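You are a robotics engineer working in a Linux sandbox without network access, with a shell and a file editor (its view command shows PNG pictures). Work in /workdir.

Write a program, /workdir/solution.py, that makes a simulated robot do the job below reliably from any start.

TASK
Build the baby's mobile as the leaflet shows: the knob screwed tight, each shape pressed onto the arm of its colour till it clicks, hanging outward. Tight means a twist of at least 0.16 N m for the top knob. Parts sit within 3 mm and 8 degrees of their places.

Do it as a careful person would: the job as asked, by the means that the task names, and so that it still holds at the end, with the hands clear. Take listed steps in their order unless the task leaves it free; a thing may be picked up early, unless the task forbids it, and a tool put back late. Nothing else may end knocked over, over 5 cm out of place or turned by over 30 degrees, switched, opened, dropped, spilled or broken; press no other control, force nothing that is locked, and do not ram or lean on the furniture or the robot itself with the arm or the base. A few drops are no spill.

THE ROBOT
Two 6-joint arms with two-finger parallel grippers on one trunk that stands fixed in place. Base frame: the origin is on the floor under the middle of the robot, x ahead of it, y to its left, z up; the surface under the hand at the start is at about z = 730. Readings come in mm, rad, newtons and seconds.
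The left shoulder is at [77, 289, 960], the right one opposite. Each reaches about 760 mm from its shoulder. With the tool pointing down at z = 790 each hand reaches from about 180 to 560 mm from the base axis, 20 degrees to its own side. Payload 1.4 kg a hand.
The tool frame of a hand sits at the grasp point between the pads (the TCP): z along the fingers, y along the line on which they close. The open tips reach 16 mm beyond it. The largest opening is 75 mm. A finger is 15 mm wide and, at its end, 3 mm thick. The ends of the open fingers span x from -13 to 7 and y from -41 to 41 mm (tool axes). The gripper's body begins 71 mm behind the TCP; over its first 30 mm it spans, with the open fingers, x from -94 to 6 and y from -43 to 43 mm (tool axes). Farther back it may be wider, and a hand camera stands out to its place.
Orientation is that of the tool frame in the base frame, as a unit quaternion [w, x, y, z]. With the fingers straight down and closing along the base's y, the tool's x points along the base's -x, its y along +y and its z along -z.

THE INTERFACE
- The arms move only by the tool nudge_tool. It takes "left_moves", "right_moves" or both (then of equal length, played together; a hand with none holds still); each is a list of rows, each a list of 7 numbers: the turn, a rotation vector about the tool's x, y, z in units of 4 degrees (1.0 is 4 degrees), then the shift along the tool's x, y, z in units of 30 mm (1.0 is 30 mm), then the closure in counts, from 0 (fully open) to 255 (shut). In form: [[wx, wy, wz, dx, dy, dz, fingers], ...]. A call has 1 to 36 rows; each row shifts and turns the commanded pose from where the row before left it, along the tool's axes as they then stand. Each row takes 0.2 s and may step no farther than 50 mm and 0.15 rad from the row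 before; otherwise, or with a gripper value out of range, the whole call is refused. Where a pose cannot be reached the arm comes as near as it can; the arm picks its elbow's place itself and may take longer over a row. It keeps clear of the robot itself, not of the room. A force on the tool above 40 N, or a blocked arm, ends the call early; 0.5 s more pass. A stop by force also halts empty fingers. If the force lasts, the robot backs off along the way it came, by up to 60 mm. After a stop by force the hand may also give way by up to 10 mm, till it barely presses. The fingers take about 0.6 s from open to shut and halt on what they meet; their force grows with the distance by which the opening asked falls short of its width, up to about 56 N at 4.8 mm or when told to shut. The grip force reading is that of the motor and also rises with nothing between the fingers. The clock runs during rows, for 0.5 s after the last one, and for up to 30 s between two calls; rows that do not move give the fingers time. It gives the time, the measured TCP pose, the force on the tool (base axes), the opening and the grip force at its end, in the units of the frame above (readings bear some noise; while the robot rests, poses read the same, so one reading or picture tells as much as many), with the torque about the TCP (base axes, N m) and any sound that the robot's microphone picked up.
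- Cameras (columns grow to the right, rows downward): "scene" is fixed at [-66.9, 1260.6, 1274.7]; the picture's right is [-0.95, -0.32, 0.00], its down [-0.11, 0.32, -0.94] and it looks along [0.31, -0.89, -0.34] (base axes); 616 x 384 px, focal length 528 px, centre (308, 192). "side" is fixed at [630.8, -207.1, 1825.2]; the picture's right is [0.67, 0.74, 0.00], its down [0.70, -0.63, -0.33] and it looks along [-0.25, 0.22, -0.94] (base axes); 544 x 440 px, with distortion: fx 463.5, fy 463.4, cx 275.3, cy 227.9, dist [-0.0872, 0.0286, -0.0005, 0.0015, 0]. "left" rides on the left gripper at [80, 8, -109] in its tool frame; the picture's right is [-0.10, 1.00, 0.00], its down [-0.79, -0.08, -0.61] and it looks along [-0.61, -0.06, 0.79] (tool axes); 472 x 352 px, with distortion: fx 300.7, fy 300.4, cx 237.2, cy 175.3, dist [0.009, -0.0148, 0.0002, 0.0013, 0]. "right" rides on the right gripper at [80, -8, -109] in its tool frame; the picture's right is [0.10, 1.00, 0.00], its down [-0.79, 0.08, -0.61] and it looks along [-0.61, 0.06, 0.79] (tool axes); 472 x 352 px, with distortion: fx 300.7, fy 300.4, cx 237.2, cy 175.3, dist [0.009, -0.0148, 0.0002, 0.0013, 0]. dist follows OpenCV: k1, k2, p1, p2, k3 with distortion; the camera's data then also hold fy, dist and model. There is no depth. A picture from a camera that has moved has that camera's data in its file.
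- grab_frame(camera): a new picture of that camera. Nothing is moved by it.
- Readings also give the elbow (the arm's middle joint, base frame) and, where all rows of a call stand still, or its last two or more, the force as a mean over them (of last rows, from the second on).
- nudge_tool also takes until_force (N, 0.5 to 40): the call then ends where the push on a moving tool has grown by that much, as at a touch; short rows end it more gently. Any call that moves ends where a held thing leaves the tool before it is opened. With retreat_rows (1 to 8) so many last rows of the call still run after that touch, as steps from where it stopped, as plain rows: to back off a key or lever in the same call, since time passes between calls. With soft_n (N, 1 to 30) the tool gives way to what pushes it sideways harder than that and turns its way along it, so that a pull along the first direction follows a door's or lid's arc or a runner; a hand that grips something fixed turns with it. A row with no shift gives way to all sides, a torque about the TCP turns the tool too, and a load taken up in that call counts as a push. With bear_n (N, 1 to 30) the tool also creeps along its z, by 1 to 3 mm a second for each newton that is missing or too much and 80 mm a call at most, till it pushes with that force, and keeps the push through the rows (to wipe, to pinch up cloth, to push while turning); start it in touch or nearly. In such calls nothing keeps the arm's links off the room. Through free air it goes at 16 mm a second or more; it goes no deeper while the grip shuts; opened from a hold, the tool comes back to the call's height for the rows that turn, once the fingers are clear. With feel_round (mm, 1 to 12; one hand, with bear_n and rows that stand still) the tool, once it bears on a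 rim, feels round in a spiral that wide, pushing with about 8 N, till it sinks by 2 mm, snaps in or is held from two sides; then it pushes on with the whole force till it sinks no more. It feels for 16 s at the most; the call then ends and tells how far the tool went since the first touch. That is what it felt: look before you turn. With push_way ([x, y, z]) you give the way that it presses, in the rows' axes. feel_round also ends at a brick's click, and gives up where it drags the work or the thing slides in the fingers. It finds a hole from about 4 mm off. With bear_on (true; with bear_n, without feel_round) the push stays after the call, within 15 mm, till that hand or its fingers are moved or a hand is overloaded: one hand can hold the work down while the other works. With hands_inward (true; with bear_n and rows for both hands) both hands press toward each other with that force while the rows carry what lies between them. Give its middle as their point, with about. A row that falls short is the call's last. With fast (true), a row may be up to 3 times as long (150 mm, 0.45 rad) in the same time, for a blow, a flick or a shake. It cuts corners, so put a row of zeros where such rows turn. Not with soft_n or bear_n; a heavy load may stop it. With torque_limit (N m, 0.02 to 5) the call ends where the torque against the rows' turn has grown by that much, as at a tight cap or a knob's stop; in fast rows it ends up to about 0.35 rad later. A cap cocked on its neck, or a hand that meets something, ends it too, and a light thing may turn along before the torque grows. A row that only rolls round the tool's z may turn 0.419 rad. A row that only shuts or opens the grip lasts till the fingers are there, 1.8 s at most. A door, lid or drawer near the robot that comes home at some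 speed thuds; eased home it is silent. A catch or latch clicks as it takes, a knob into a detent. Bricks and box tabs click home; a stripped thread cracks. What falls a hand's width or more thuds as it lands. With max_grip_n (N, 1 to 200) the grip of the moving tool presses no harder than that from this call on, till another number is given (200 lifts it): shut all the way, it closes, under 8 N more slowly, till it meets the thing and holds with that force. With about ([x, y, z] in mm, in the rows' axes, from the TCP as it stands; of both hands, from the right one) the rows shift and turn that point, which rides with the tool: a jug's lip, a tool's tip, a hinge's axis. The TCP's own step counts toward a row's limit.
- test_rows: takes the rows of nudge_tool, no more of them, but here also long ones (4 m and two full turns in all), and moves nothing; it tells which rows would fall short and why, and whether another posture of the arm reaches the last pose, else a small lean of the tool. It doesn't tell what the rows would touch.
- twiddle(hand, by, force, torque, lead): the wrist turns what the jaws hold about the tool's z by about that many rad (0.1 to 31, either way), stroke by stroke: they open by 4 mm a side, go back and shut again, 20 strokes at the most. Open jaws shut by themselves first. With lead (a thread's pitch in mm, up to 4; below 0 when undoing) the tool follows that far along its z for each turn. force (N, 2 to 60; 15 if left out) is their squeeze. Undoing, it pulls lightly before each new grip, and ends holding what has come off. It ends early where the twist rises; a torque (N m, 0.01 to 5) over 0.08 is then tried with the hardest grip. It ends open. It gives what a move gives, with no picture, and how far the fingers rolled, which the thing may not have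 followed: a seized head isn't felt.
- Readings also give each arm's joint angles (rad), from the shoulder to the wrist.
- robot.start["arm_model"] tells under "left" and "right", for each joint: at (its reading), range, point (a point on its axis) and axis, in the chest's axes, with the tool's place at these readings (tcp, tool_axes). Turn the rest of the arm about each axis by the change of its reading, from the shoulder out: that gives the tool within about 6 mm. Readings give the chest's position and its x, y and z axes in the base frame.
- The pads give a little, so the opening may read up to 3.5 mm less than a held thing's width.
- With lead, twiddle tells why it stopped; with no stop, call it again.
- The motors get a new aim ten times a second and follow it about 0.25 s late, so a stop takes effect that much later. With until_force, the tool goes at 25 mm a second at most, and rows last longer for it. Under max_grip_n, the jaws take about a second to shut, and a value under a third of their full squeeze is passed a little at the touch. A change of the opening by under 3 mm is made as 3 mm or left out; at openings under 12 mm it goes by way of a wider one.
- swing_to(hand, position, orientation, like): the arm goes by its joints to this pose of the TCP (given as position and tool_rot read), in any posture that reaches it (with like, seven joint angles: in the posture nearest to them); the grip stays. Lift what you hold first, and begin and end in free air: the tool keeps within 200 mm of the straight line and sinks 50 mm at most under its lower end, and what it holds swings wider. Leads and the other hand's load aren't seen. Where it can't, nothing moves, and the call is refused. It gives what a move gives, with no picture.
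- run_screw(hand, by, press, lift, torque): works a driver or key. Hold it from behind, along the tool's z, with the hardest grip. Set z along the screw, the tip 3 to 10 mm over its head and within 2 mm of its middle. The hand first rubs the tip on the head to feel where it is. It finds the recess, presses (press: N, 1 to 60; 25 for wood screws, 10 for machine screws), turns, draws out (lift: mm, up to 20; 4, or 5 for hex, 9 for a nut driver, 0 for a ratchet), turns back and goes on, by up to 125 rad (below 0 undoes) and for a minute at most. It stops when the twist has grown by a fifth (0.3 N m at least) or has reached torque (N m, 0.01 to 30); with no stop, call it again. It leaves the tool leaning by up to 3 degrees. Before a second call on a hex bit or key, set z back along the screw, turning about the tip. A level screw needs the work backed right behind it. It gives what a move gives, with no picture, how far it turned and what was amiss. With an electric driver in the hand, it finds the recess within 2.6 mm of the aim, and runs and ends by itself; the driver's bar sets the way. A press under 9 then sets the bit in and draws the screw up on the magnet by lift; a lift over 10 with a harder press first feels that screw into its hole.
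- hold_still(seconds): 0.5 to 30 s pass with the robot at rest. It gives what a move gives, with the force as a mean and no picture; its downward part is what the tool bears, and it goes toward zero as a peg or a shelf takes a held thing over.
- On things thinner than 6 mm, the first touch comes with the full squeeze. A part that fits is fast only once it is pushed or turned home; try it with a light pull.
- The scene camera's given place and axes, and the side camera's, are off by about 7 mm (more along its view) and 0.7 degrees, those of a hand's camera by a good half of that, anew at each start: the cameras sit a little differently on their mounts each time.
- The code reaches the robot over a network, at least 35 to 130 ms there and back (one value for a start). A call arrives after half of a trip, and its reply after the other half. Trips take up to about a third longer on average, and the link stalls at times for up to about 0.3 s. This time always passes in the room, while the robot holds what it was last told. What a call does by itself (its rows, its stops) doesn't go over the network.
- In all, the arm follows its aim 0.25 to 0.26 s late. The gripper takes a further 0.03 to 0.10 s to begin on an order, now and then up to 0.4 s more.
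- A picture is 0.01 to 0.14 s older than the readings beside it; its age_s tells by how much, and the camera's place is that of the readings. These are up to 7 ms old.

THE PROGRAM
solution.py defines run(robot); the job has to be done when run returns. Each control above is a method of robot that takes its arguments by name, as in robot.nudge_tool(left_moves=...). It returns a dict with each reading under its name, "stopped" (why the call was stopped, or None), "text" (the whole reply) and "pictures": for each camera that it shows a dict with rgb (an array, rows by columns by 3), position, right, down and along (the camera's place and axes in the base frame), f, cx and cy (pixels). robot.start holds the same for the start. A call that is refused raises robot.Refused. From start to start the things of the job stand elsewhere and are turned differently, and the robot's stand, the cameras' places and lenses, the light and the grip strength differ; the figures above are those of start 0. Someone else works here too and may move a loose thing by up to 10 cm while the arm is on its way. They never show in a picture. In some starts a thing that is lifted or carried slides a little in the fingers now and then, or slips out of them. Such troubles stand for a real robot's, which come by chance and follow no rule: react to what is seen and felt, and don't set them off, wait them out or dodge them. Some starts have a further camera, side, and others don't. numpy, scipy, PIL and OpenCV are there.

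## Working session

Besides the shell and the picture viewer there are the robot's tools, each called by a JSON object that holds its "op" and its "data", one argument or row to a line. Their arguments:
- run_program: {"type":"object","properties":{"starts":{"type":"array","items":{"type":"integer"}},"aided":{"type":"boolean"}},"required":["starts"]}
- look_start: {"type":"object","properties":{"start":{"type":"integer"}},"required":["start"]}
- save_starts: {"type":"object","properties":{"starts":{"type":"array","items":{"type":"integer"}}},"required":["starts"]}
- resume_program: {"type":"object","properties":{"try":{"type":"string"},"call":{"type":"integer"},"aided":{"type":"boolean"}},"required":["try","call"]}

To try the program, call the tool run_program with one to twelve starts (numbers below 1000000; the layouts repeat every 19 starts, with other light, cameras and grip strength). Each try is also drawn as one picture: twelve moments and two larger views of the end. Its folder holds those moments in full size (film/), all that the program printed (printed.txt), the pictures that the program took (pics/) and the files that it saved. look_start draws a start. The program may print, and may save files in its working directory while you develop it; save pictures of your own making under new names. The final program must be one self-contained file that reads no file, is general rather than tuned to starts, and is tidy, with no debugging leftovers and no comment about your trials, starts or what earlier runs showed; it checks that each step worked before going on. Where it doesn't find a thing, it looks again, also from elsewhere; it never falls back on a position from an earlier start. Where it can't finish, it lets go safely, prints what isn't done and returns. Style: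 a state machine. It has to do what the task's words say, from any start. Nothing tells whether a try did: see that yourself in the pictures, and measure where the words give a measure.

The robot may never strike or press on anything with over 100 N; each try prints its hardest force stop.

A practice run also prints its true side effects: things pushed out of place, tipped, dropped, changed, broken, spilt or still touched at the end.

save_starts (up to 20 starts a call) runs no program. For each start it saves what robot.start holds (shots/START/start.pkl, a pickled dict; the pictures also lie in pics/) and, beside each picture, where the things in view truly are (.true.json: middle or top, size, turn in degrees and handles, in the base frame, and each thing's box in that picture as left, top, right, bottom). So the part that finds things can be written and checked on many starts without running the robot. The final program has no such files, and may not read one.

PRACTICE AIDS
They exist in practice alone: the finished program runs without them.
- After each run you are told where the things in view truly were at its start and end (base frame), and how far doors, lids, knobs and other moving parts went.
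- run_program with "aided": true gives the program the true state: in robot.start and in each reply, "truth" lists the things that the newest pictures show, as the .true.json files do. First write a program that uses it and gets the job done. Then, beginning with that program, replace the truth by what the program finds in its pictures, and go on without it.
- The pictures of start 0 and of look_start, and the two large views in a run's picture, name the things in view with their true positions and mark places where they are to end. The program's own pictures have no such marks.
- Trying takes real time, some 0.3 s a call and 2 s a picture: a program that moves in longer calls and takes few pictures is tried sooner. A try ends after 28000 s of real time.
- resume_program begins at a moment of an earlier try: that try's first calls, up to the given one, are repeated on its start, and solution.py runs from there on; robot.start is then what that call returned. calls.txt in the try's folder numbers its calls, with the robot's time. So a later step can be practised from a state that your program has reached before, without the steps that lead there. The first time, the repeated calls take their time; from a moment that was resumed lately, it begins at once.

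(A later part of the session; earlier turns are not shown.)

View /workdir/runs/002_start13/film.png

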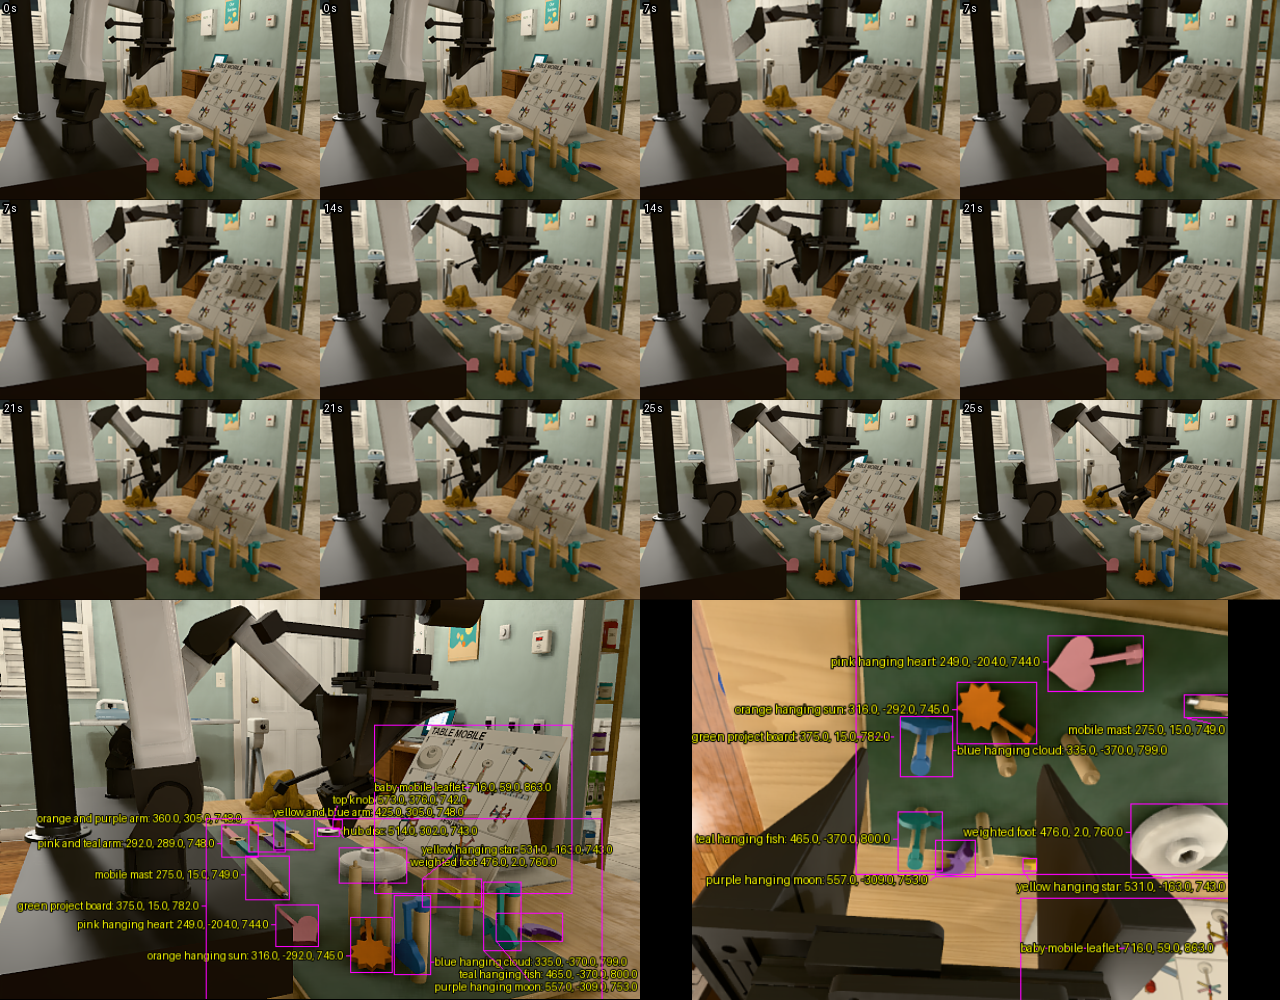

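```bash
cd /workdir; python3 mont.py v/a.png 2 2 runs/002_start13/pics/{003,006,010,030}_left.png; cat > kin.py <<'E'
import numpy as np,pickle
from scipy.spatial.transform import Rotation as Rot
def rv(v): return Rot.from_rotvec(v).as_matrix()
def lg(R): return Rot.from_matrix(R).as_rotvec()
def q2R(q): return Rot.from_quat([q[1],q[2],q[3],q[0]]).as_matrix()
def fk(m,q):
    R=np.eye(3);t=np.zeros(3)
    for i in range(7):
        a=np.array(m['axis'][i]);p=np.array(m['point'][i])
        if not a.any(): continue
        Ri=rv(a/np.linalg.norm(a)*(q[i]-m['at'][i]))
        t=t+R@(p-Ri@p);R=R@Ri
    return R@m['tcp']+t+[0,0,960], R@np.array(m['tool_axes']).T
E
python3 - <<'E'
import pickle,numpy as np
from kin import *
np.set_printoptions(precision=2,suppress=True,linewidth=200)
L=pickle.load(open('runs/002_start13/log.pkl','rb'))
S=pickle.load(open('shots/13/start.pkl','rb'))
for k,side,p,R,o in L:
    if k=='go':
        q=o[side+'_joint angles'];a,B=fk(S['arm_model'][side],q)
        print(side,np.array(q),a-o[side+'_position'],np.degrees(lg(B@q2R(o[side+'_tool_rot']).T)))
for s in (0,1,2,13):
  S=pickle.load(open(f'shots/{s}/start.pkl','rb'))
  for side in ('left','right'):
    m=S['arm_model'][side]
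    q=np.zeros(7)
    R=np.eye(3);t=np.zeros(3);out=[]
    for i in range(7):
        a=np.array(m['axis'][i]);p=np.array(m['point'][i])
        if not a.any(): continue
        out.append((R@p+t,R@a))
        Ri=rv(a/np.linalg.norm(a)*(q[i]-m['at'][i]))
        t=t+R@(p-Ri@p);R=R@Ri
    if s in(0,): 
        for p,a in out: print(p,a)
    print(s,side,fk(m,q)[0],fk(m,q)[1].ravel())
E
```

```text
right [-0.21 -0.12  0.    1.86  1.41  1.57 -0.18] [ 0.5   0.04 -0.11] [-0.01  0.01  0.05]
left [0.81 0.11 0.   1.68 0.93 1.97 0.7 ] [0.34 0.06 0.1 ] [ 0.04 -0.04  0.06]
left [0.2  0.8  0.   0.7  1.02 1.69 0.17] [-0.28 -0.51 -0.49] [-0.02  0.14 -0.09]
left [0.32 0.98 0.   0.35 1.2  1.74 0.26] [-0.11 -0.02 -0.26] [-0.07  0.05 -0.04]
left [0.34 1.01 0.   0.4  1.24 1.75 0.27] [-0.2   0.25 -0.23] [ 0.02  0.04 -0.03]
left [0.35 1.09 0.   0.41 1.3  1.75 0.28] [ 0.14 -0.19  0.2 ] [ 0.03 -0.15  0.08]
left [-0.21  0.64  0.    1.39  0.72  1.54 -0.23] [-0.07 -0.45 -0.37] [-0.12 -0.05 -0.07]
left [-0.02  0.6   0.    1.49  0.66  1.59 -0.08] [0.04 0.06 0.18] [0.1  0.02 0.11]
left [0.19 0.61 0.   1.46 0.66 1.67 0.1 ] [-0.35  0.04 -0.11] [-0.03  0.1  -0.01]
left [0.38 0.71 0.   1.32 0.72 1.74 0.28] [-0.28  0.28 -0.35] [0.06 0.1  0.07]
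left [-0.25  0.53  0.    1.81  0.4   1.52 -0.27] [0.4  0.1  0.41] [-0.04 -0.12  0.06]
left [-0.04  0.51  0.    1.89  0.35  1.58 -0.1 ] [-0.18  0.26 -0.03] [-0.05 -0.01 -0.02]
left [0.2  0.52 0.   1.89 0.35 1.67 0.11] [-0.46 -0.   -0.19] [0.02 0.09 0.06]
left [0.41 0.63 0.   1.73 0.4  1.75 0.31] [-0.1  -0.43 -0.13] [-0.13  0.07 -0.1 ]
[ 60.  300.  -40.9] [ 0.  0. -1.]
[ 79.94 299.98   0.  ] [0. 1. 0.]
[ 80.01 299.94 264.  ] [0. 1. 0.]
[ 19.99 299.97 508.92] [ 0.  1. -0.]
[-19.57 299.96 582.91] [-1.  0. -0.]
[ 19.91 264.66 582.98] [-0.  1. -0.]
0 left [  63.91  133.72 1542.97] [ 1. -0.  0. -0.  0. -1.  0.  1.  0.]
[  60.  -300.   -40.9] [0. 0. 1.]
[  80.01 -299.98   -0.  ] [-0.  1.  0.]
[  79.98 -299.95  264.02] [-0.  1.  0.]
[  20.07 -299.97  509.06] [-0.  1. -0.]
[ -19.38 -300.02  583.03] [ 1.  0. -0.]
[  20.04 -264.68  582.98] [-0.  1. -0.]
0 right [  64.04 -133.72 1543.03] [ 1.  0. -0. -0. -0.  1.  0. -1. -0.]
1 left [  63.97  133.76 1542.95] [ 1.  0.  0.  0.  0. -1. -0.  1. -0.]
1 right [  63.96 -133.68 1542.99] [ 1. -0. -0. -0.  0.  1. -0. -1.  0.]
2 left [  64.14  133.68 1542.91] [ 1.  0.  0. -0. -0. -1. -0.  1. -0.]
2 right [  63.93 -133.59 1542.98] [ 1.  0. -0.  0.  0.  1.  0. -1. -0.]
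13 left [  64.18  133.81 1542.98] [ 1.  0.  0.  0.  0. -1. -0.  1.  0.]
13 right [  63.85 -133.67 1542.95] [ 1.  0. -0.  0.  0.  1.  0. -1.  0.]
```

View /workdir/v/a.png

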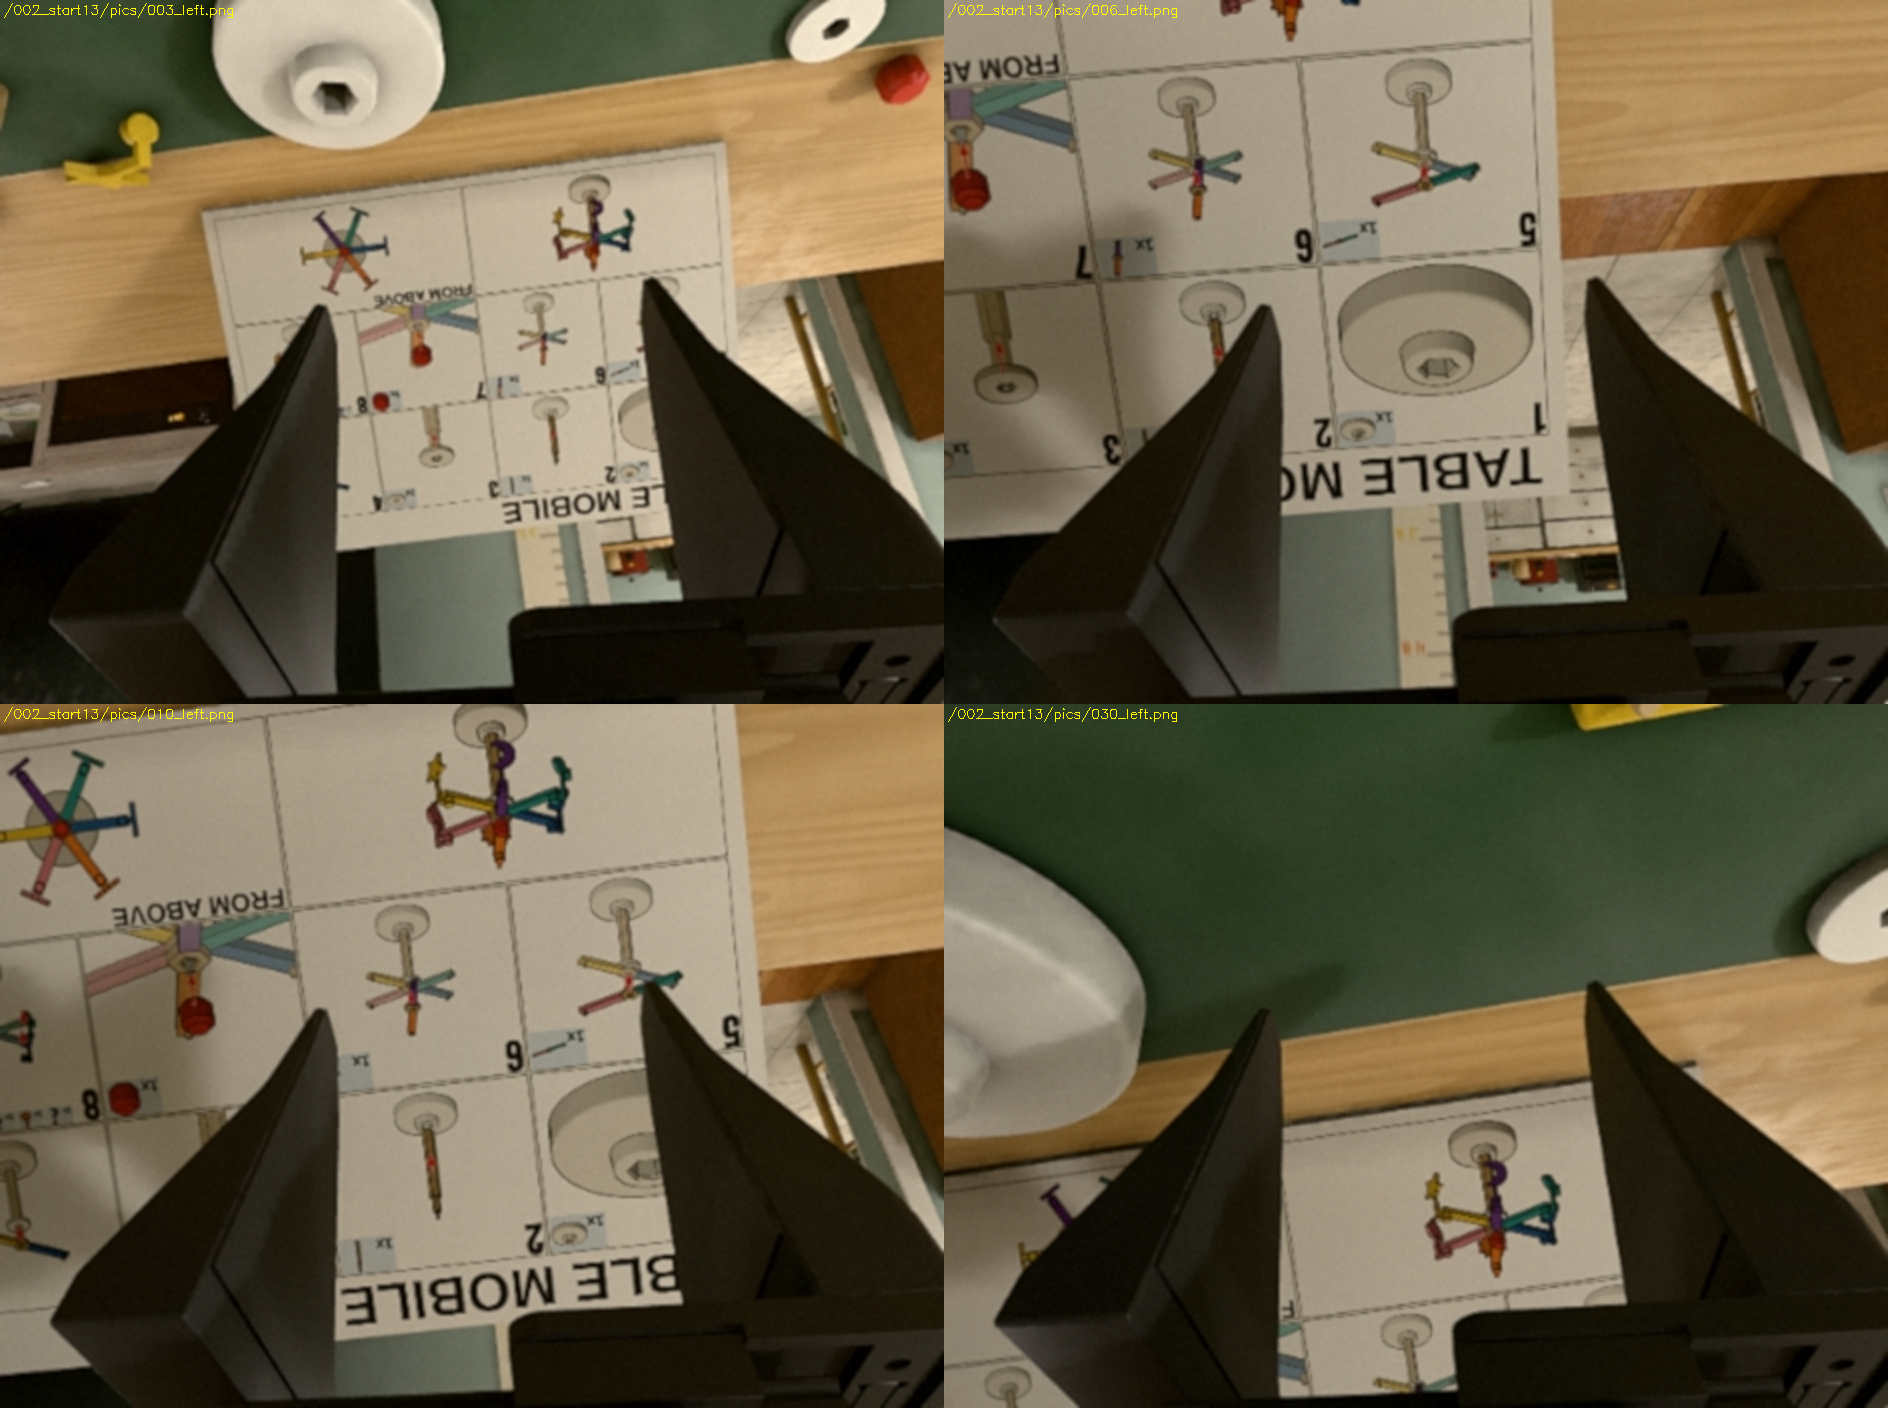

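```bash
cd /workdir
cat > dev/base1.py <<'E'
import numpy as np, cv2, pickle, time
from scipy.spatial.transform import Rotation as Rot
np.set_printoptions(precision=2, suppress=True, linewidth=200)
def q2R(q): return Rot.from_quat([q[1],q[2],q[3],q[0]]).as_matrix()
def R2q(R):
    q=Rot.from_matrix(R).as_quat(); return [float(q[3]),float(q[0]),float(q[1]),float(q[2])]
def rv(v): return Rot.from_rotvec(np.array(v,float)).as_matrix()
def lg(R): return Rot.from_matrix(R).as_rotvec()
DOWN=np.diag([-1.,1,-1])
def Rz(d): return rv([0,0,np.radians(d)])
def Ry(d): return rv([0,np.radians(d),0])
def Rx(d): return rv([np.radians(d),0,0])
def unit(v): v=np.array(v,float); return v/np.linalg.norm(v)
EZ=np.array([0,0,1.])
SG={'left':1,'right':-1}
L2=264.;L3=np.hypot(60,245);B3=np.arctan2(60,245)
LO=np.array([-2.58,-1.53,0.55,-1.536,0.035,-2.059]);HI=np.array([3.0,2.05,3.05,1.536,3.107,2.059])
def fk(side,q):
    s=SG[side];psi=-s*q[0];u=np.array([np.cos(psi),np.sin(psi),0]);n=np.array([-u[1],u[0],0])
    D=lambda a:np.sin(a)*u+np.cos(a)*EZ
    ph=q[1]+q[2]+q[3];d=D(ph);e=D(ph+np.pi/2)
    W=np.array([60,300*s,960.])+20*u+L2*D(q[1])+L3*D(q[1]+q[2]-B3)+74*d
    z=-s*n*np.cos(q[4])+d*np.sin(q[4]);x=e*np.cos(q[5])-s*np.sin(q[5])*np.cross(z,e)
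    return W+166.3*z+44*x,np.stack([x,np.cross(z,x),z],1)
def ik(side,p,R):
    s=SG[side];x,z=R[:,0],R[:,2];W=p-166.3*z-44*x-[60,300*s,960]
    psi=np.arctan2(W[1],W[0]);u=np.array([np.cos(psi),np.sin(psi),0]);n=np.array([-u[1],u[0],0])
    q5=np.arccos(np.clip(-s*n@z,-1,1));ph=np.arctan2(z@u,z[2])%(2*np.pi)
    e=np.cos(ph)*u-np.sin(ph)*EZ;q6=np.arctan2(-s*np.cross(z,e)@x,e@x)
    r=W@u-20-74*np.sin(ph);h=W[2]-74*np.cos(ph)
    c=(r*r+h*h-L2*L2-L3*L3)/(2*L2*L3)
    if abs(c)>1: return None
    b=np.arccos(c);q2=np.arctan2(r,h)-np.arctan2(L3*np.sin(b),L2+L3*c)
    return np.array([-s*psi,q2,b+B3,ph-q2-b-B3,q5,q6])
def margin(q): return -9 if q is None else min((q-LO).min(),(HI-q).min())
def camT(side):
    s=SG[side];R=np.array([[-.1*s,.995,0],[-.786,-.079*s,-.613],[-.61,-.061*s,.79]]).T
    U,_,V=np.linalg.svd(R);return np.array([80,8.*s,-109]),U@V
LOG=[]
class Arm:
    def __init__(s,robot,side):
        s.r=robot; s.side=side; s.last=robot.start
        s.p,s.R=s.pose(); s.g=0; s.v=True
    def pose(s,o=None):
        o=o or s.last
        return np.array(o[s.side+'_position'],float),q2R(o[s.side+'_tool_rot'])
    def q(s): return np.delete(s.last[s.side+'_joint angles'],2)
    def send(s,path,still=0,**k):
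        rows=[];p,R=s.p,s.R
        for a,B in path:
            rows.append([float(x) for x in [*(lg(R.T@B)/np.radians(4)),*(R.T@(a-p)/30),s.g]]);p,R=a,B
        rows+=[[0,0,0,0,0,0,s.g]]*still
        for i in range(0,len(rows),36):
            o=s.r.nudge_tool(**{s.side+'_moves':rows[i:i+36]},**k)
            if o['stopped']: break
        s.p,s.R=p,R; s.last=o
        a,B=s.pose()
        if o['stopped']: s.p,s.R=a,B
        if s.v or o['stopped']: print(s.side,'t',o['clock'],'cmd',p,'err',a-p,'rot',np.degrees(lg(B@R.T)),'F',o[s.side+'_force'],'op',o[s.side+'_opening'],o['stopped'])
        LOG.append(('go',s.side,p,R,o))
        return o
    def go(s,p,R=None,g=None,step=30,astep=0.12,still=0,**k):
        p=np.array(p,float); R=s.R if R is None else R
        if g is not None: s.g=g
        d=p-s.p; w=lg(s.R.T@R)
        n=int(max(1,np.ceil(np.linalg.norm(d)/step),np.ceil(np.linalg.norm(w)/astep)))
        return s.send([(s.p+d*i/n,s.R@rv(w*i/n)) for i in range(1,n+1)],still,**k)
    def goq(s,q,still=0,**k):
        q0=ik(s.side,s.p,s.R);n=1
        while True:
            path=[fk(s.side,q0+(q-q0)*i/n) for i in range(n+1)]
            if all(np.linalg.norm(a[0]-b[0])<35 and np.linalg.norm(lg(a[1].T@b[1]))<.13 for a,b in zip(path,path[1:])): break
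            n+=1
        return s.send(path[1:],still,**k)
    def goj(s,p,R,**k):
        q=ik(s.side,np.array(p,float),R)
        if margin(q)<0: print('unreachable',p,q); return None
        return s.goq(q,**k)
    def pic(s,cam=None):
        o=s.r.grab_frame(camera=cam or s.side); LOG.append(('pic',cam or s.side,s.last,None,o)); return o
    def view(s,target,dist,yaw,pitch,row=70):
        """tool pose that shows target at (centre column,row), dist from camera; tool pitched by pitch, yawed by yaw"""
        R=Rz(yaw)@Ry(-pitch)@DOWN;t,C=camT(s.side)
        ray=R@C@unit([0,(row-175)/300,1])
        return np.array(target)-ray*dist-R@t,R
def dump():
    pickle.dump(LOG,open('log.pkl','wb'))
def truth(o): return {t['name']:t for t in o['truth']} if isinstance(o['truth'],list) else o['truth']
E
python3 - <<'E'
import sys; sys.path.insert(0,'dev')
from base1 import *
for s in (0,2,9):
  S=pickle.load(open(f'shots/{s}/start.pkl','rb'))
  for side in SG:
    m=S['arm_model'][side];q=np.delete(m['at'],2);p,R=fk(side,q)
    print(p-m['tcp'],np.degrees(lg(R@np.array(m['tool_axes']))),(ik(side,p,R)-q)*1e3)
    c=S['pictures'][side];p0,R0=np.array(S[side+'_position']),q2R(S[side+'_tool_rot'])
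    print('   cam',R0.T@(c['position']-p0),np.round(R0.T@np.stack([c['right'],c['down'],c['along']],1),4).T.tolist())
L=pickle.load(open('runs/002_start13/log.pkl','rb'))
print(L[2][4]['truth']); print(L[2][4]['text'])
E
```

```text
[ -0.06   0.02 959.94] [ 0.    0.01 -0.  ] [ 0. -0.  0. -0.  0.  0.]
   cam [  79.77    7.5  -108.96] [[-0.0976, 0.9952, -0.0003], [-0.7873, -0.0775, -0.6117], [-0.6088, -0.0594, 0.7911]]
[ -0.    -0.02 960.04] [-0.   -0.   -0.01] [-0.  0. -0.  0.  0.  0.]
   cam [  80.2    -7.98 -109.12] [[0.098, 0.9952, -0.0], [-0.7874, 0.0775, -0.6117], [-0.6087, 0.0599, 0.7911]]
[  0.02   0.02 960.01] [-0. -0. -0.] [ 0. -0.  0. -0.  0.  0.]
   cam [  79.71    7.82 -108.83] [[-0.0983, 0.9952, 0.0011], [-0.787, -0.077, -0.6122], [-0.6092, -0.0611, 0.7907]]
[ -0.01  -0.01 959.99] [ 0.01  0.01 -0.  ] [ 0. -0. -0.  0.  0. -0.]
   cam [  80.13   -7.62 -109.31] [[0.0964, 0.9953, 0.0012], [-0.788, 0.0771, -0.6109], [-0.6081, 0.0579, 0.7917]]
[  0.03  -0.04 960.03] [-0.  0.  0.] [ 0. -0.  0. -0.  0.  0.]
   cam [  79.83    7.23 -108.98] [[-0.0973, 0.9953, 0.0005], [-0.7866, -0.0767, -0.6128], [-0.6098, -0.0599, 0.7903]]
[ -0.01   0.03 959.98] [ 0.01 -0.01  0.  ] [-0.  0. -0.  0.  0. -0.]
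   cam [  80.33   -7.49 -108.99] [[0.0954, 0.9954, -0.0009], [-0.7872, 0.0748, -0.6123], [-0.6094, 0.0592, 0.7907]]
[{'name': 'weighted foot', 'centre': [476.0, 2.0, 760.0], 'size': [124.0, 124.0, 42.0], 'yaw': -75.0, 'tilt': 0, 'foot_top_z': [739.0, 781.0]}, {'name': 'mobile mast', 'centre': [275.0, 15.0, 749.0], 'size': [20.0, 23.0, 210.0], 'yaw': 117.0, 'tilt': 90, 'foot_top_z': [739.0, 759.0]}, {'name': 'hub disc', 'centre': [514.0, 302.0, 743.0], 'size': [52.0, 52.0, 8.0], 'yaw': -123.0, 'tilt': 0, 'foot_top_z': [739.0, 747.0]}, {'name': 'yellow and blue arm', 'centre': [425.0, 305.0, 748.0], 'size': [230.0, 37.0, 19.0], 'yaw': -90.0, 'tilt': 0, 'foot_top_z': [739.0, 758.0]}, {'name': 'pink and teal arm', 'centre': [292.0, 289.0, 748.0], 'size': [230.0, 37.0, 19.0], 'yaw': 92.0, 'tilt': 0, 'foot_top_z': [739.0, 758.0]}, {'name': 'orange and purple arm', 'centre': [360.0, 305.0, 748.0], 'size': [230.0, 37.0, 19.0], 'yaw': 90.0, 'tilt': 0, 'foot_top_z': [739.0, 758.0]}, {'name': 'top knob', 'centre': [573.0, 376.0, 742.0], 'size': [30.0, 30.0, 25.0], 'yaw': -78.0, 'tilt': 0, 'foot_top_z': [730.0, 755.0]}, {'name': 'yellow hanging star', 'centre': [531.0, -163.0, 743.0], 'size': [32.0, 53.0, 90.0], 'yaw': -15.0, 'tilt': 70, 'foot_top_z': [706.0, 780.0]}, {'name': 'blue hanging cloud', 'centre': [335.0, -370.0, 799.0], 'size': [32.0, 56.0, 78.0], 'yaw': 0.0, 'tilt': 5, 'foot_top_z': [759.0, 839.0]}, {'name': 'pink hanging heart', 'centre': [249.0, -204.0, 744.0], 'size': [32.0, 52.0, 90.0], 'yaw': -118.0, 'tilt': 74, 'foot_top_z': [709.0, 780.0]}, {'name': 'teal hanging fish', 'centre': [465.0, -370.0, 800.0], 'size': [32.0, 56.0, 77.0], 'yaw': 0.0, 'tilt': 5, 'foot_top_z': [760.0, 840.0]}, {'name': 'orange hanging sun', 'centre': [316.0, -292.0, 745.0], 'size': [32.0,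 51.0, 94.0], 'yaw': -112.0, 'tilt': 73, 'foot_top_z': [716.0, 774.0]}, {'name': 'purple hanging moon', 'centre': [557.0, -309.0, 753.0], 'size': [32.0, 41.0, 93.0], 'yaw': 0.0, 'tilt': 81, 'foot_top_z': [729.0, 777.0]}, {'name': 'green project board', 'centre': [375.0, 15.0, 782.0], 'size': [920.0, 340.0, 104.0], 'yaw': -90.0, 'tilt': 0, 'foot_top_z': [730.0, 834.0]}, {'name': 'baby mobile leaflet', 'centre': [716.0, 59.0, 863.0], 'size': [420.0, 193.0, 265.0], 'yaw': -91.0, 'tilt': 0, 'foot_top_z': [730.0, 995.0]}]
taken
```

```bash
cd /workdir; sed -i 's/R=np.array(\[\[-.1\*s,.995,0\],\[-.786,-.079\*s,-.613\],\[-.61,-.061\*s,.79\]\]).T/R=np.array([[-.0975*s,.9952,0],[-.7873,-.077*s,-.6118],[-.609,-.0595*s,.791]]).T/; s/np.array(\[80,8.\*s,-109\])/np.array([80,7.65*s,-109])/' dev/base1.py
cat > dev/e2.py <<'E'
def run(robot):
    L=Arm(robot,'left'); R=Arm(robot,'right'); L.v=R.v=False
    T=truth(robot.start)
    def orbit(A,name,target,specs,zmin):
        for dist,yaw,pitch in specs:
            psi=np.degrees(np.arctan2(target[1]-300*SG[A.side],target[0]-60))
            p,B=A.view(target,dist,yaw+psi,pitch)
            while min(p[2]-25,(p+B@[80,0,-109])[2]-35)<zmin:
                dist+=5; p,B=A.view(target,dist,yaw+psi,pitch)
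            q=ik(A.side,p,B)
            if margin(q)<0.03 or (p+B@[80,0,-109])[0]<190 or p[0]>600: print('skip',name,dist,yaw,pitch); continue
            A.goj(p,B,still=1); A.pic(); LOG[-1][4]['tag']=name; print(len(LOG),name,dist,yaw,pitch)
    c=lambda n:np.array(T[n]['centre'])
    R.goj([250,-400,1000],DOWN)
    sp=[(150,0,-15),(150,0,25),(150,-60,15),(150,60,15),(150,-90,0),(150,90,0)]
    orbit(L,'foot',c('weighted foot'),sp,790)
    orbit(L,'mast',c('mobile mast')+[0,-70,0],sp,790)
    orbit(L,'mast',c('mobile mast')+[0,40,0],sp[:3],790)
    orbit(L,'arm',c('orange and purple arm'),sp,770)
    orbit(L,'pin',c('orange and purple arm')+[0,-100,0],sp,770)
    orbit(L,'disc',c('hub disc'),sp[:4],770)
    orbit(L,'knob',c('top knob'),sp+[(120,0,45)],770)
    L.goj([250,400,1000],DOWN)
    for n in ('yellow hanging star','pink hanging heart','orange hanging sun','purple hanging moon','blue hanging cloud','teal hanging fish'):
        orbit(R,n,c(n),sp+[(130,0,45),(130,-45,45),(130,45,45)],850)
    R.goj([300,-300,1000],DOWN)
    # gripper portraits
    R.goj([330,-40,930],Rz(30)@DOWN); 
    for yaw in (0,90):
        R.goj([330,-60,900],Rz(yaw)@DOWN)
        p,B=L.view(R.p+R.R@[-30,0,-60],300,-70,60)
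        print(L.goj(p,B) is None); L.pic(); LOG[-1][4]['tag']='grip'
    dump()
E
cat dev/base1.py dev/e2.py > solution.py
```

```text
(no output)
```

{"op": "run_program", "data": {
  "starts": [13],
  "aided": true
}}

```text
start 13: the program ran to its end; ended at 302 s after 152 calls; force stops 0; side effects: none; picture: runs/003_start13/film.png
truly, at the start (base frame, mm): weighted foot middle [476.0, 2.0, 760.0], turned -75.0 degrees; mobile mast middle [275.0, 15.0, 749.0], turned 117.0 degrees; hub disc middle [514.0, 302.0, 743.0], turned -123.0 degrees; yellow and blue arm middle [425.0, 305.0, 748.0], turned -90.0 degrees; pink and teal arm middle [292.0, 289.0, 748.0], turned 92.0 degrees; orange and purple arm middle [360.0, 305.0, 748.0], turned 90.0 degrees; top knob middle [573.0, 376.0, 742.0], turned -78.0 degrees; yellow hanging star middle [531.0, -163.0, 743.0], turned -15.0 degrees; blue hanging cloud middle [335.0, -370.0, 799.0], turned 0.0 degrees; pink hanging heart middle [249.0, -204.0, 744.0], turned -118.0 degrees; teal hanging fish middle [465.0, -370.0, 800.0], turned 0.0 degrees; orange hanging sun middle [316.0, -292.0, 745.0], turned -112.0 degrees; purple hanging moon middle [557.0, -309.0, 753.0], turned 0.0 degrees; green project board middle [375.0, 15.0, 782.0], turned -90.0 degrees; baby mobile leaflet middle [716.0, 59.0, 863.0], turned -91.0 degrees
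truly, at the end (base frame, mm): weighted foot middle [476.0, 2.0, 760.0], turned -75.0 degrees; mobile mast middle [275.0, 15.0, 749.0], turned 117.0 degrees; hub disc middle [514.0, 302.0, 743.0], turned -123.0 degrees; yellow and blue arm middle [425.0, 305.0, 748.0], turned -90.0 degrees; pink and teal arm middle [291.0, 354.0, 748.0], turned 91.0 degrees; orange and purple arm middle [360.0, 305.0, 748.0], turned 90.0 degrees; top knob middle [573.0, 376.0, 742.0], turned -78.0 degrees; yellow hanging star middle [531.0, -163.0, 743.0], turned -15.0 degrees; blue hanging cloud middle [335.0, -370.0, 799.0], turned 0.0 degrees; pink hanging heart middle [249.0, -204.0, 744.0], turned -118.0 degrees; teal hanging fish middle [466.0, -372.0, 800.0], turned 20.0 degrees; orange hanging sun middle [316.0, -292.0, 745.0], turned -112.0 degrees; purple hanging moon middle [557.0, -309.0, 753.0], turned 0.0 degrees; green project board middle [375.0, 15.0, 782.0], turned -90.0 degrees; baby mobile leaflet middle [716.0, 59.0, 863.0], turned -91.0 degrees
skip foot 185 0 -15
3 foot 170 0 25
5 foot 170 -60 15
7 foot 170 60 15
9 foot 175 -90 0
11 foot 175 90 0
skip mast 195 0 -15
13 mast 185 0 25
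15 mast 185 -60 15
skip mast 185 60 15
17 mast 185 -90 0
19 mast 185 90 0
21 mast 195 0 -15
skip mast 185 0 25
23 mast 185 -60 15
25 arm 175 0 -15
27 arm 155 0 25
29 arm 160 -60 15
31 arm 160 60 15
33 arm 165 -90 0
35 arm 165 90 0
37 pin 175 0 -15
39 pin 155 0 25
41 pin 160 -60 15
43 pin 160 60 15
45 pin 165 -90 0
47 pin 165 90 0
skip disc 180 0 -15
49 disc 165 0 25
51 disc 165 -60 15
53 disc 165 60 15
skip knob 180 0 -15
55 knob 165 0 25
57 knob 165 -60 15
59 knob 165 60 15
61 knob 175 -90 0
skip knob 175 90 0
63 knob 165 0 45
skip yellow hanging star 260 0 -15
66 yellow hanging star 275 0 25
68 yellow hanging star 260 -60 15
70 yellow hanging star 260 60 15
72 yellow hanging star 255 -90 0
74 yellow hanging star 255 90 0
76 yellow hanging star 345 0 45
78 yellow hanging star 345 -45 45
80 yellow hanging star 345 45 45
82 pink hanging heart 260 0 -15
skip pink hanging heart 270 0 25
skip pink hanging heart 260 -60 15
84 pink hanging heart 260 60 15
86 pink hanging heart 255 -90 0
88 pink hanging heart 255 90 0
skip pink hanging heart 340 0 45
skip pink hanging heart 340 -45 45
skip pink hanging heart 340 45 45
90 orange hanging sun 260 0 -15
skip orange hanging sun 270 0 25
92 orange hanging sun 260 -60 15
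94 orange hanging sun 260 60 15
96 orange hanging sun 255 -90 0
98 orange hanging sun 255 90 0
skip orange hanging sun 340 0 45
skip orange hanging sun 340 -45 45
skip orange hanging sun 340 45 45
skip purple hanging moon 250 0 -15
100 purple hanging moon 260 0 25
102 purple hanging moon 250 -60 15
104 purple hanging moon 250 60 15
106 purple hanging moon 245 -90 0
108 purple hanging moon 245 90 0
110 purple hanging moon 320 0 45
112 purple hanging moon 320 -45 45
114 purple hanging moon 320 45 45
116 blue hanging cloud 205 0 -15
118 blue hanging cloud 195 0 25
120 blue hanging cloud 195 -60 15
122 blue hanging cloud 195 60 15
124 blue hanging cloud 200 -90 0
126 blue hanging cloud 200 90 0
skip blue hanging cloud 220 0 45
128 blue hanging cloud 220 -45 45
skip blue hanging cloud 220 45 45
skip teal hanging fish 205 0 -15
130 teal hanging fish 195 0 25
132 teal hanging fish 195 -60 15
134 teal hanging fish 195 60 15
136 teal hanging fish 195 -90 0
138 teal hanging fish 195 90 0
140 teal hanging fish 215 0 45
142 teal hanging fish 215 -45 45
144 teal hanging fish 215 45 45
False
False
```

```bash
cd /workdir; cat > crops.py <<'E'
import sys,pickle,cv2,numpy as np
from mont import mont
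def crops(run,idx,out,cols,scale,box=(140,0,340,170)):
    L=pickle.load(open(f'runs/{run}/log.pkl','rb'))
    ims=[]
    for i in idx:
        e=L[i-1]; im=e[4]['pictures'][e[1]]['rgb'][box[1]:box[3],box[0]:box[2],::-1]
        ims.append(np.ascontiguousarray(im))
    mont(ims,out,cols,scale,idx)
if __name__=='__main__':
    box=tuple(map(int,sys.argv[5].split(',')))
    crops(sys.argv[1],[int(a) for a in sys.argv[6:]],sys.argv[2],int(sys.argv[3]),float(sys.argv[4]),box)
E
python3 crops.py 003_start13 v/a.png 4 2.2 130,0,345,190 3 9 13 19 25 33 39 45 49 55 61 63
```

```text
(no output)
```

View /workdir/v/a.png

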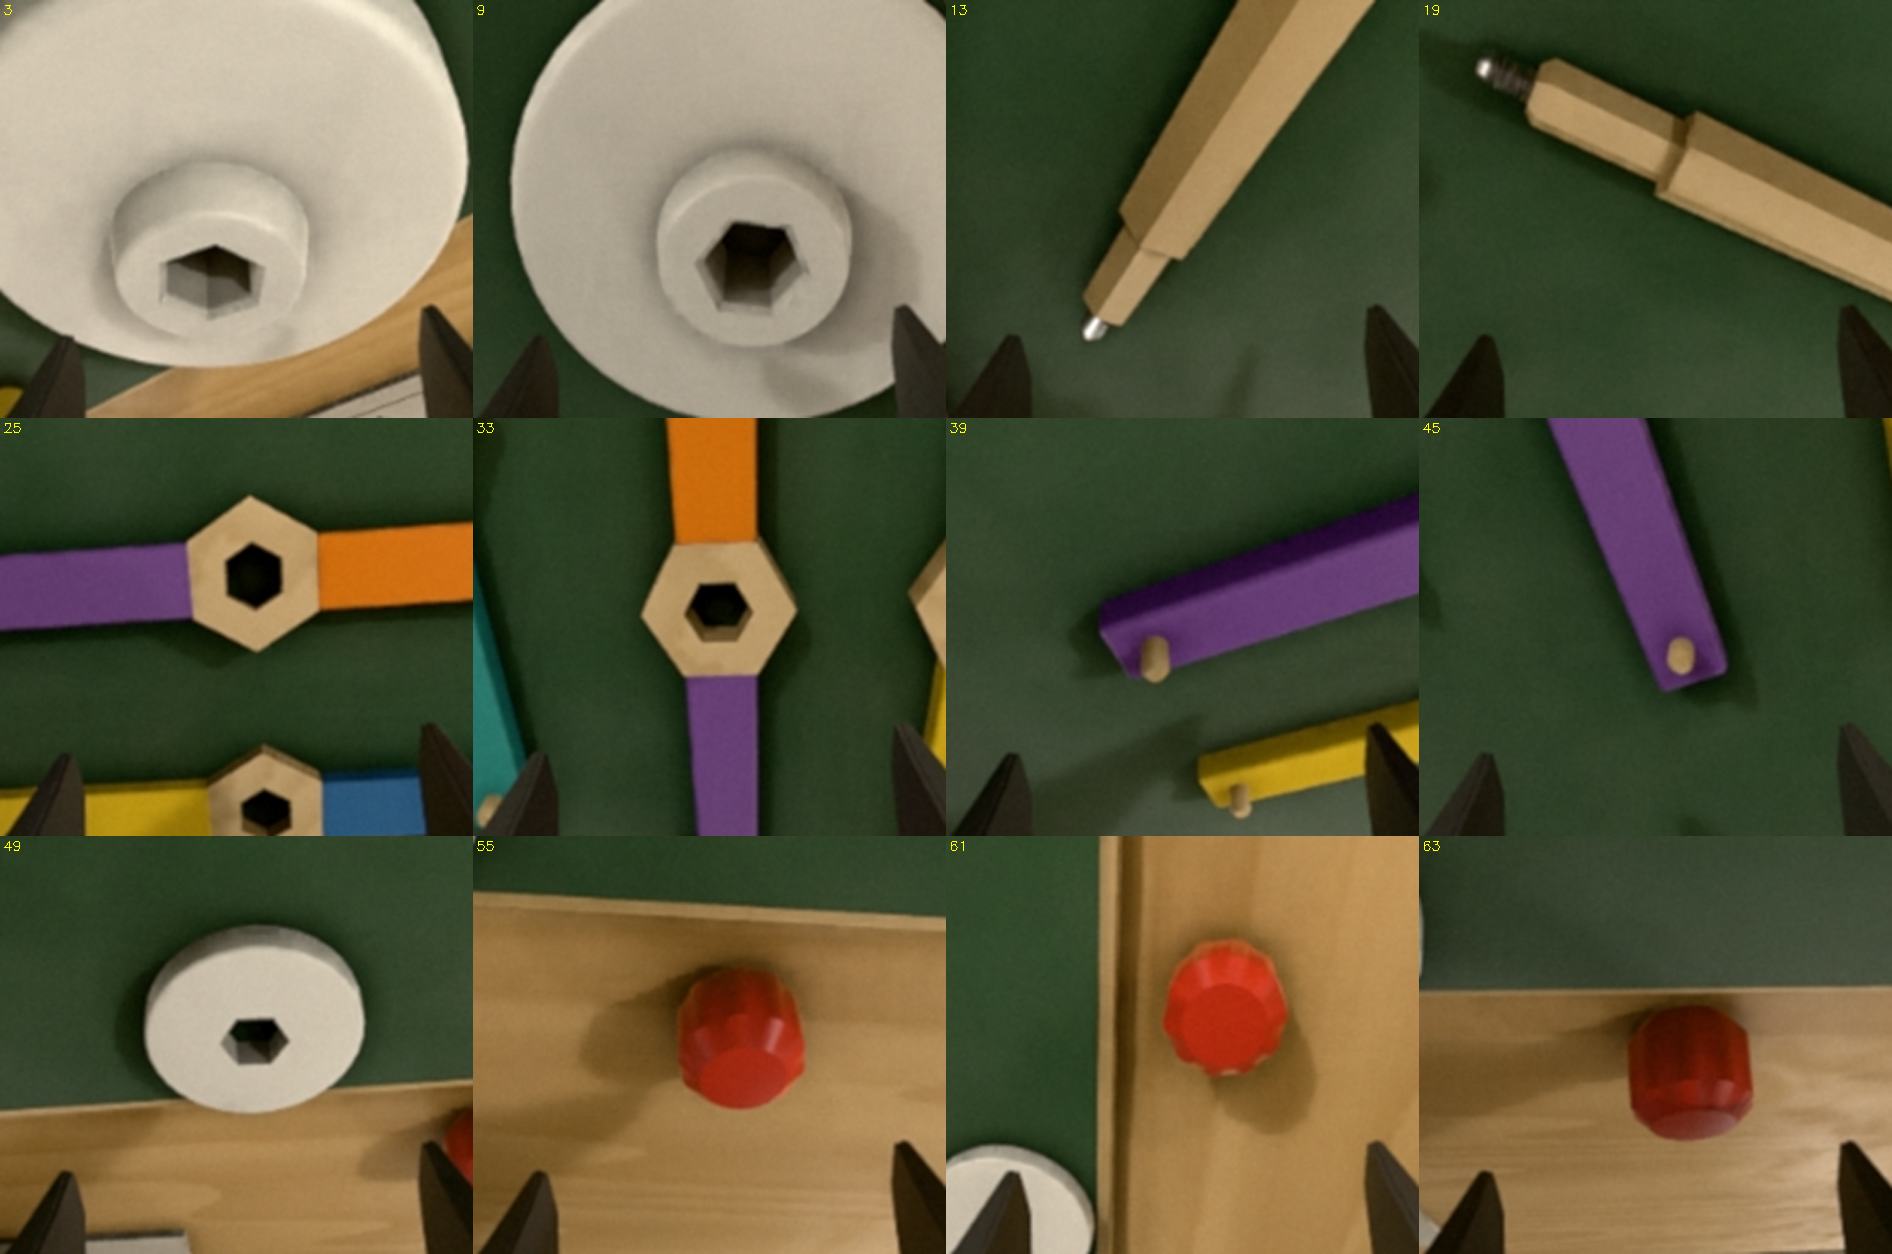

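```bash
cd /workdir; python3 crops.py 003_start13 v/a.png 5 2.4 160,0,315,150 66 68 74 78 80 82 86 90 94 98 100 102 106 112 114 116 118 122 128 144;  python3 crops.py 003_start13 v/b.png 2 1.6 0,0,472,352 149 152
```

```text
(no output)
```

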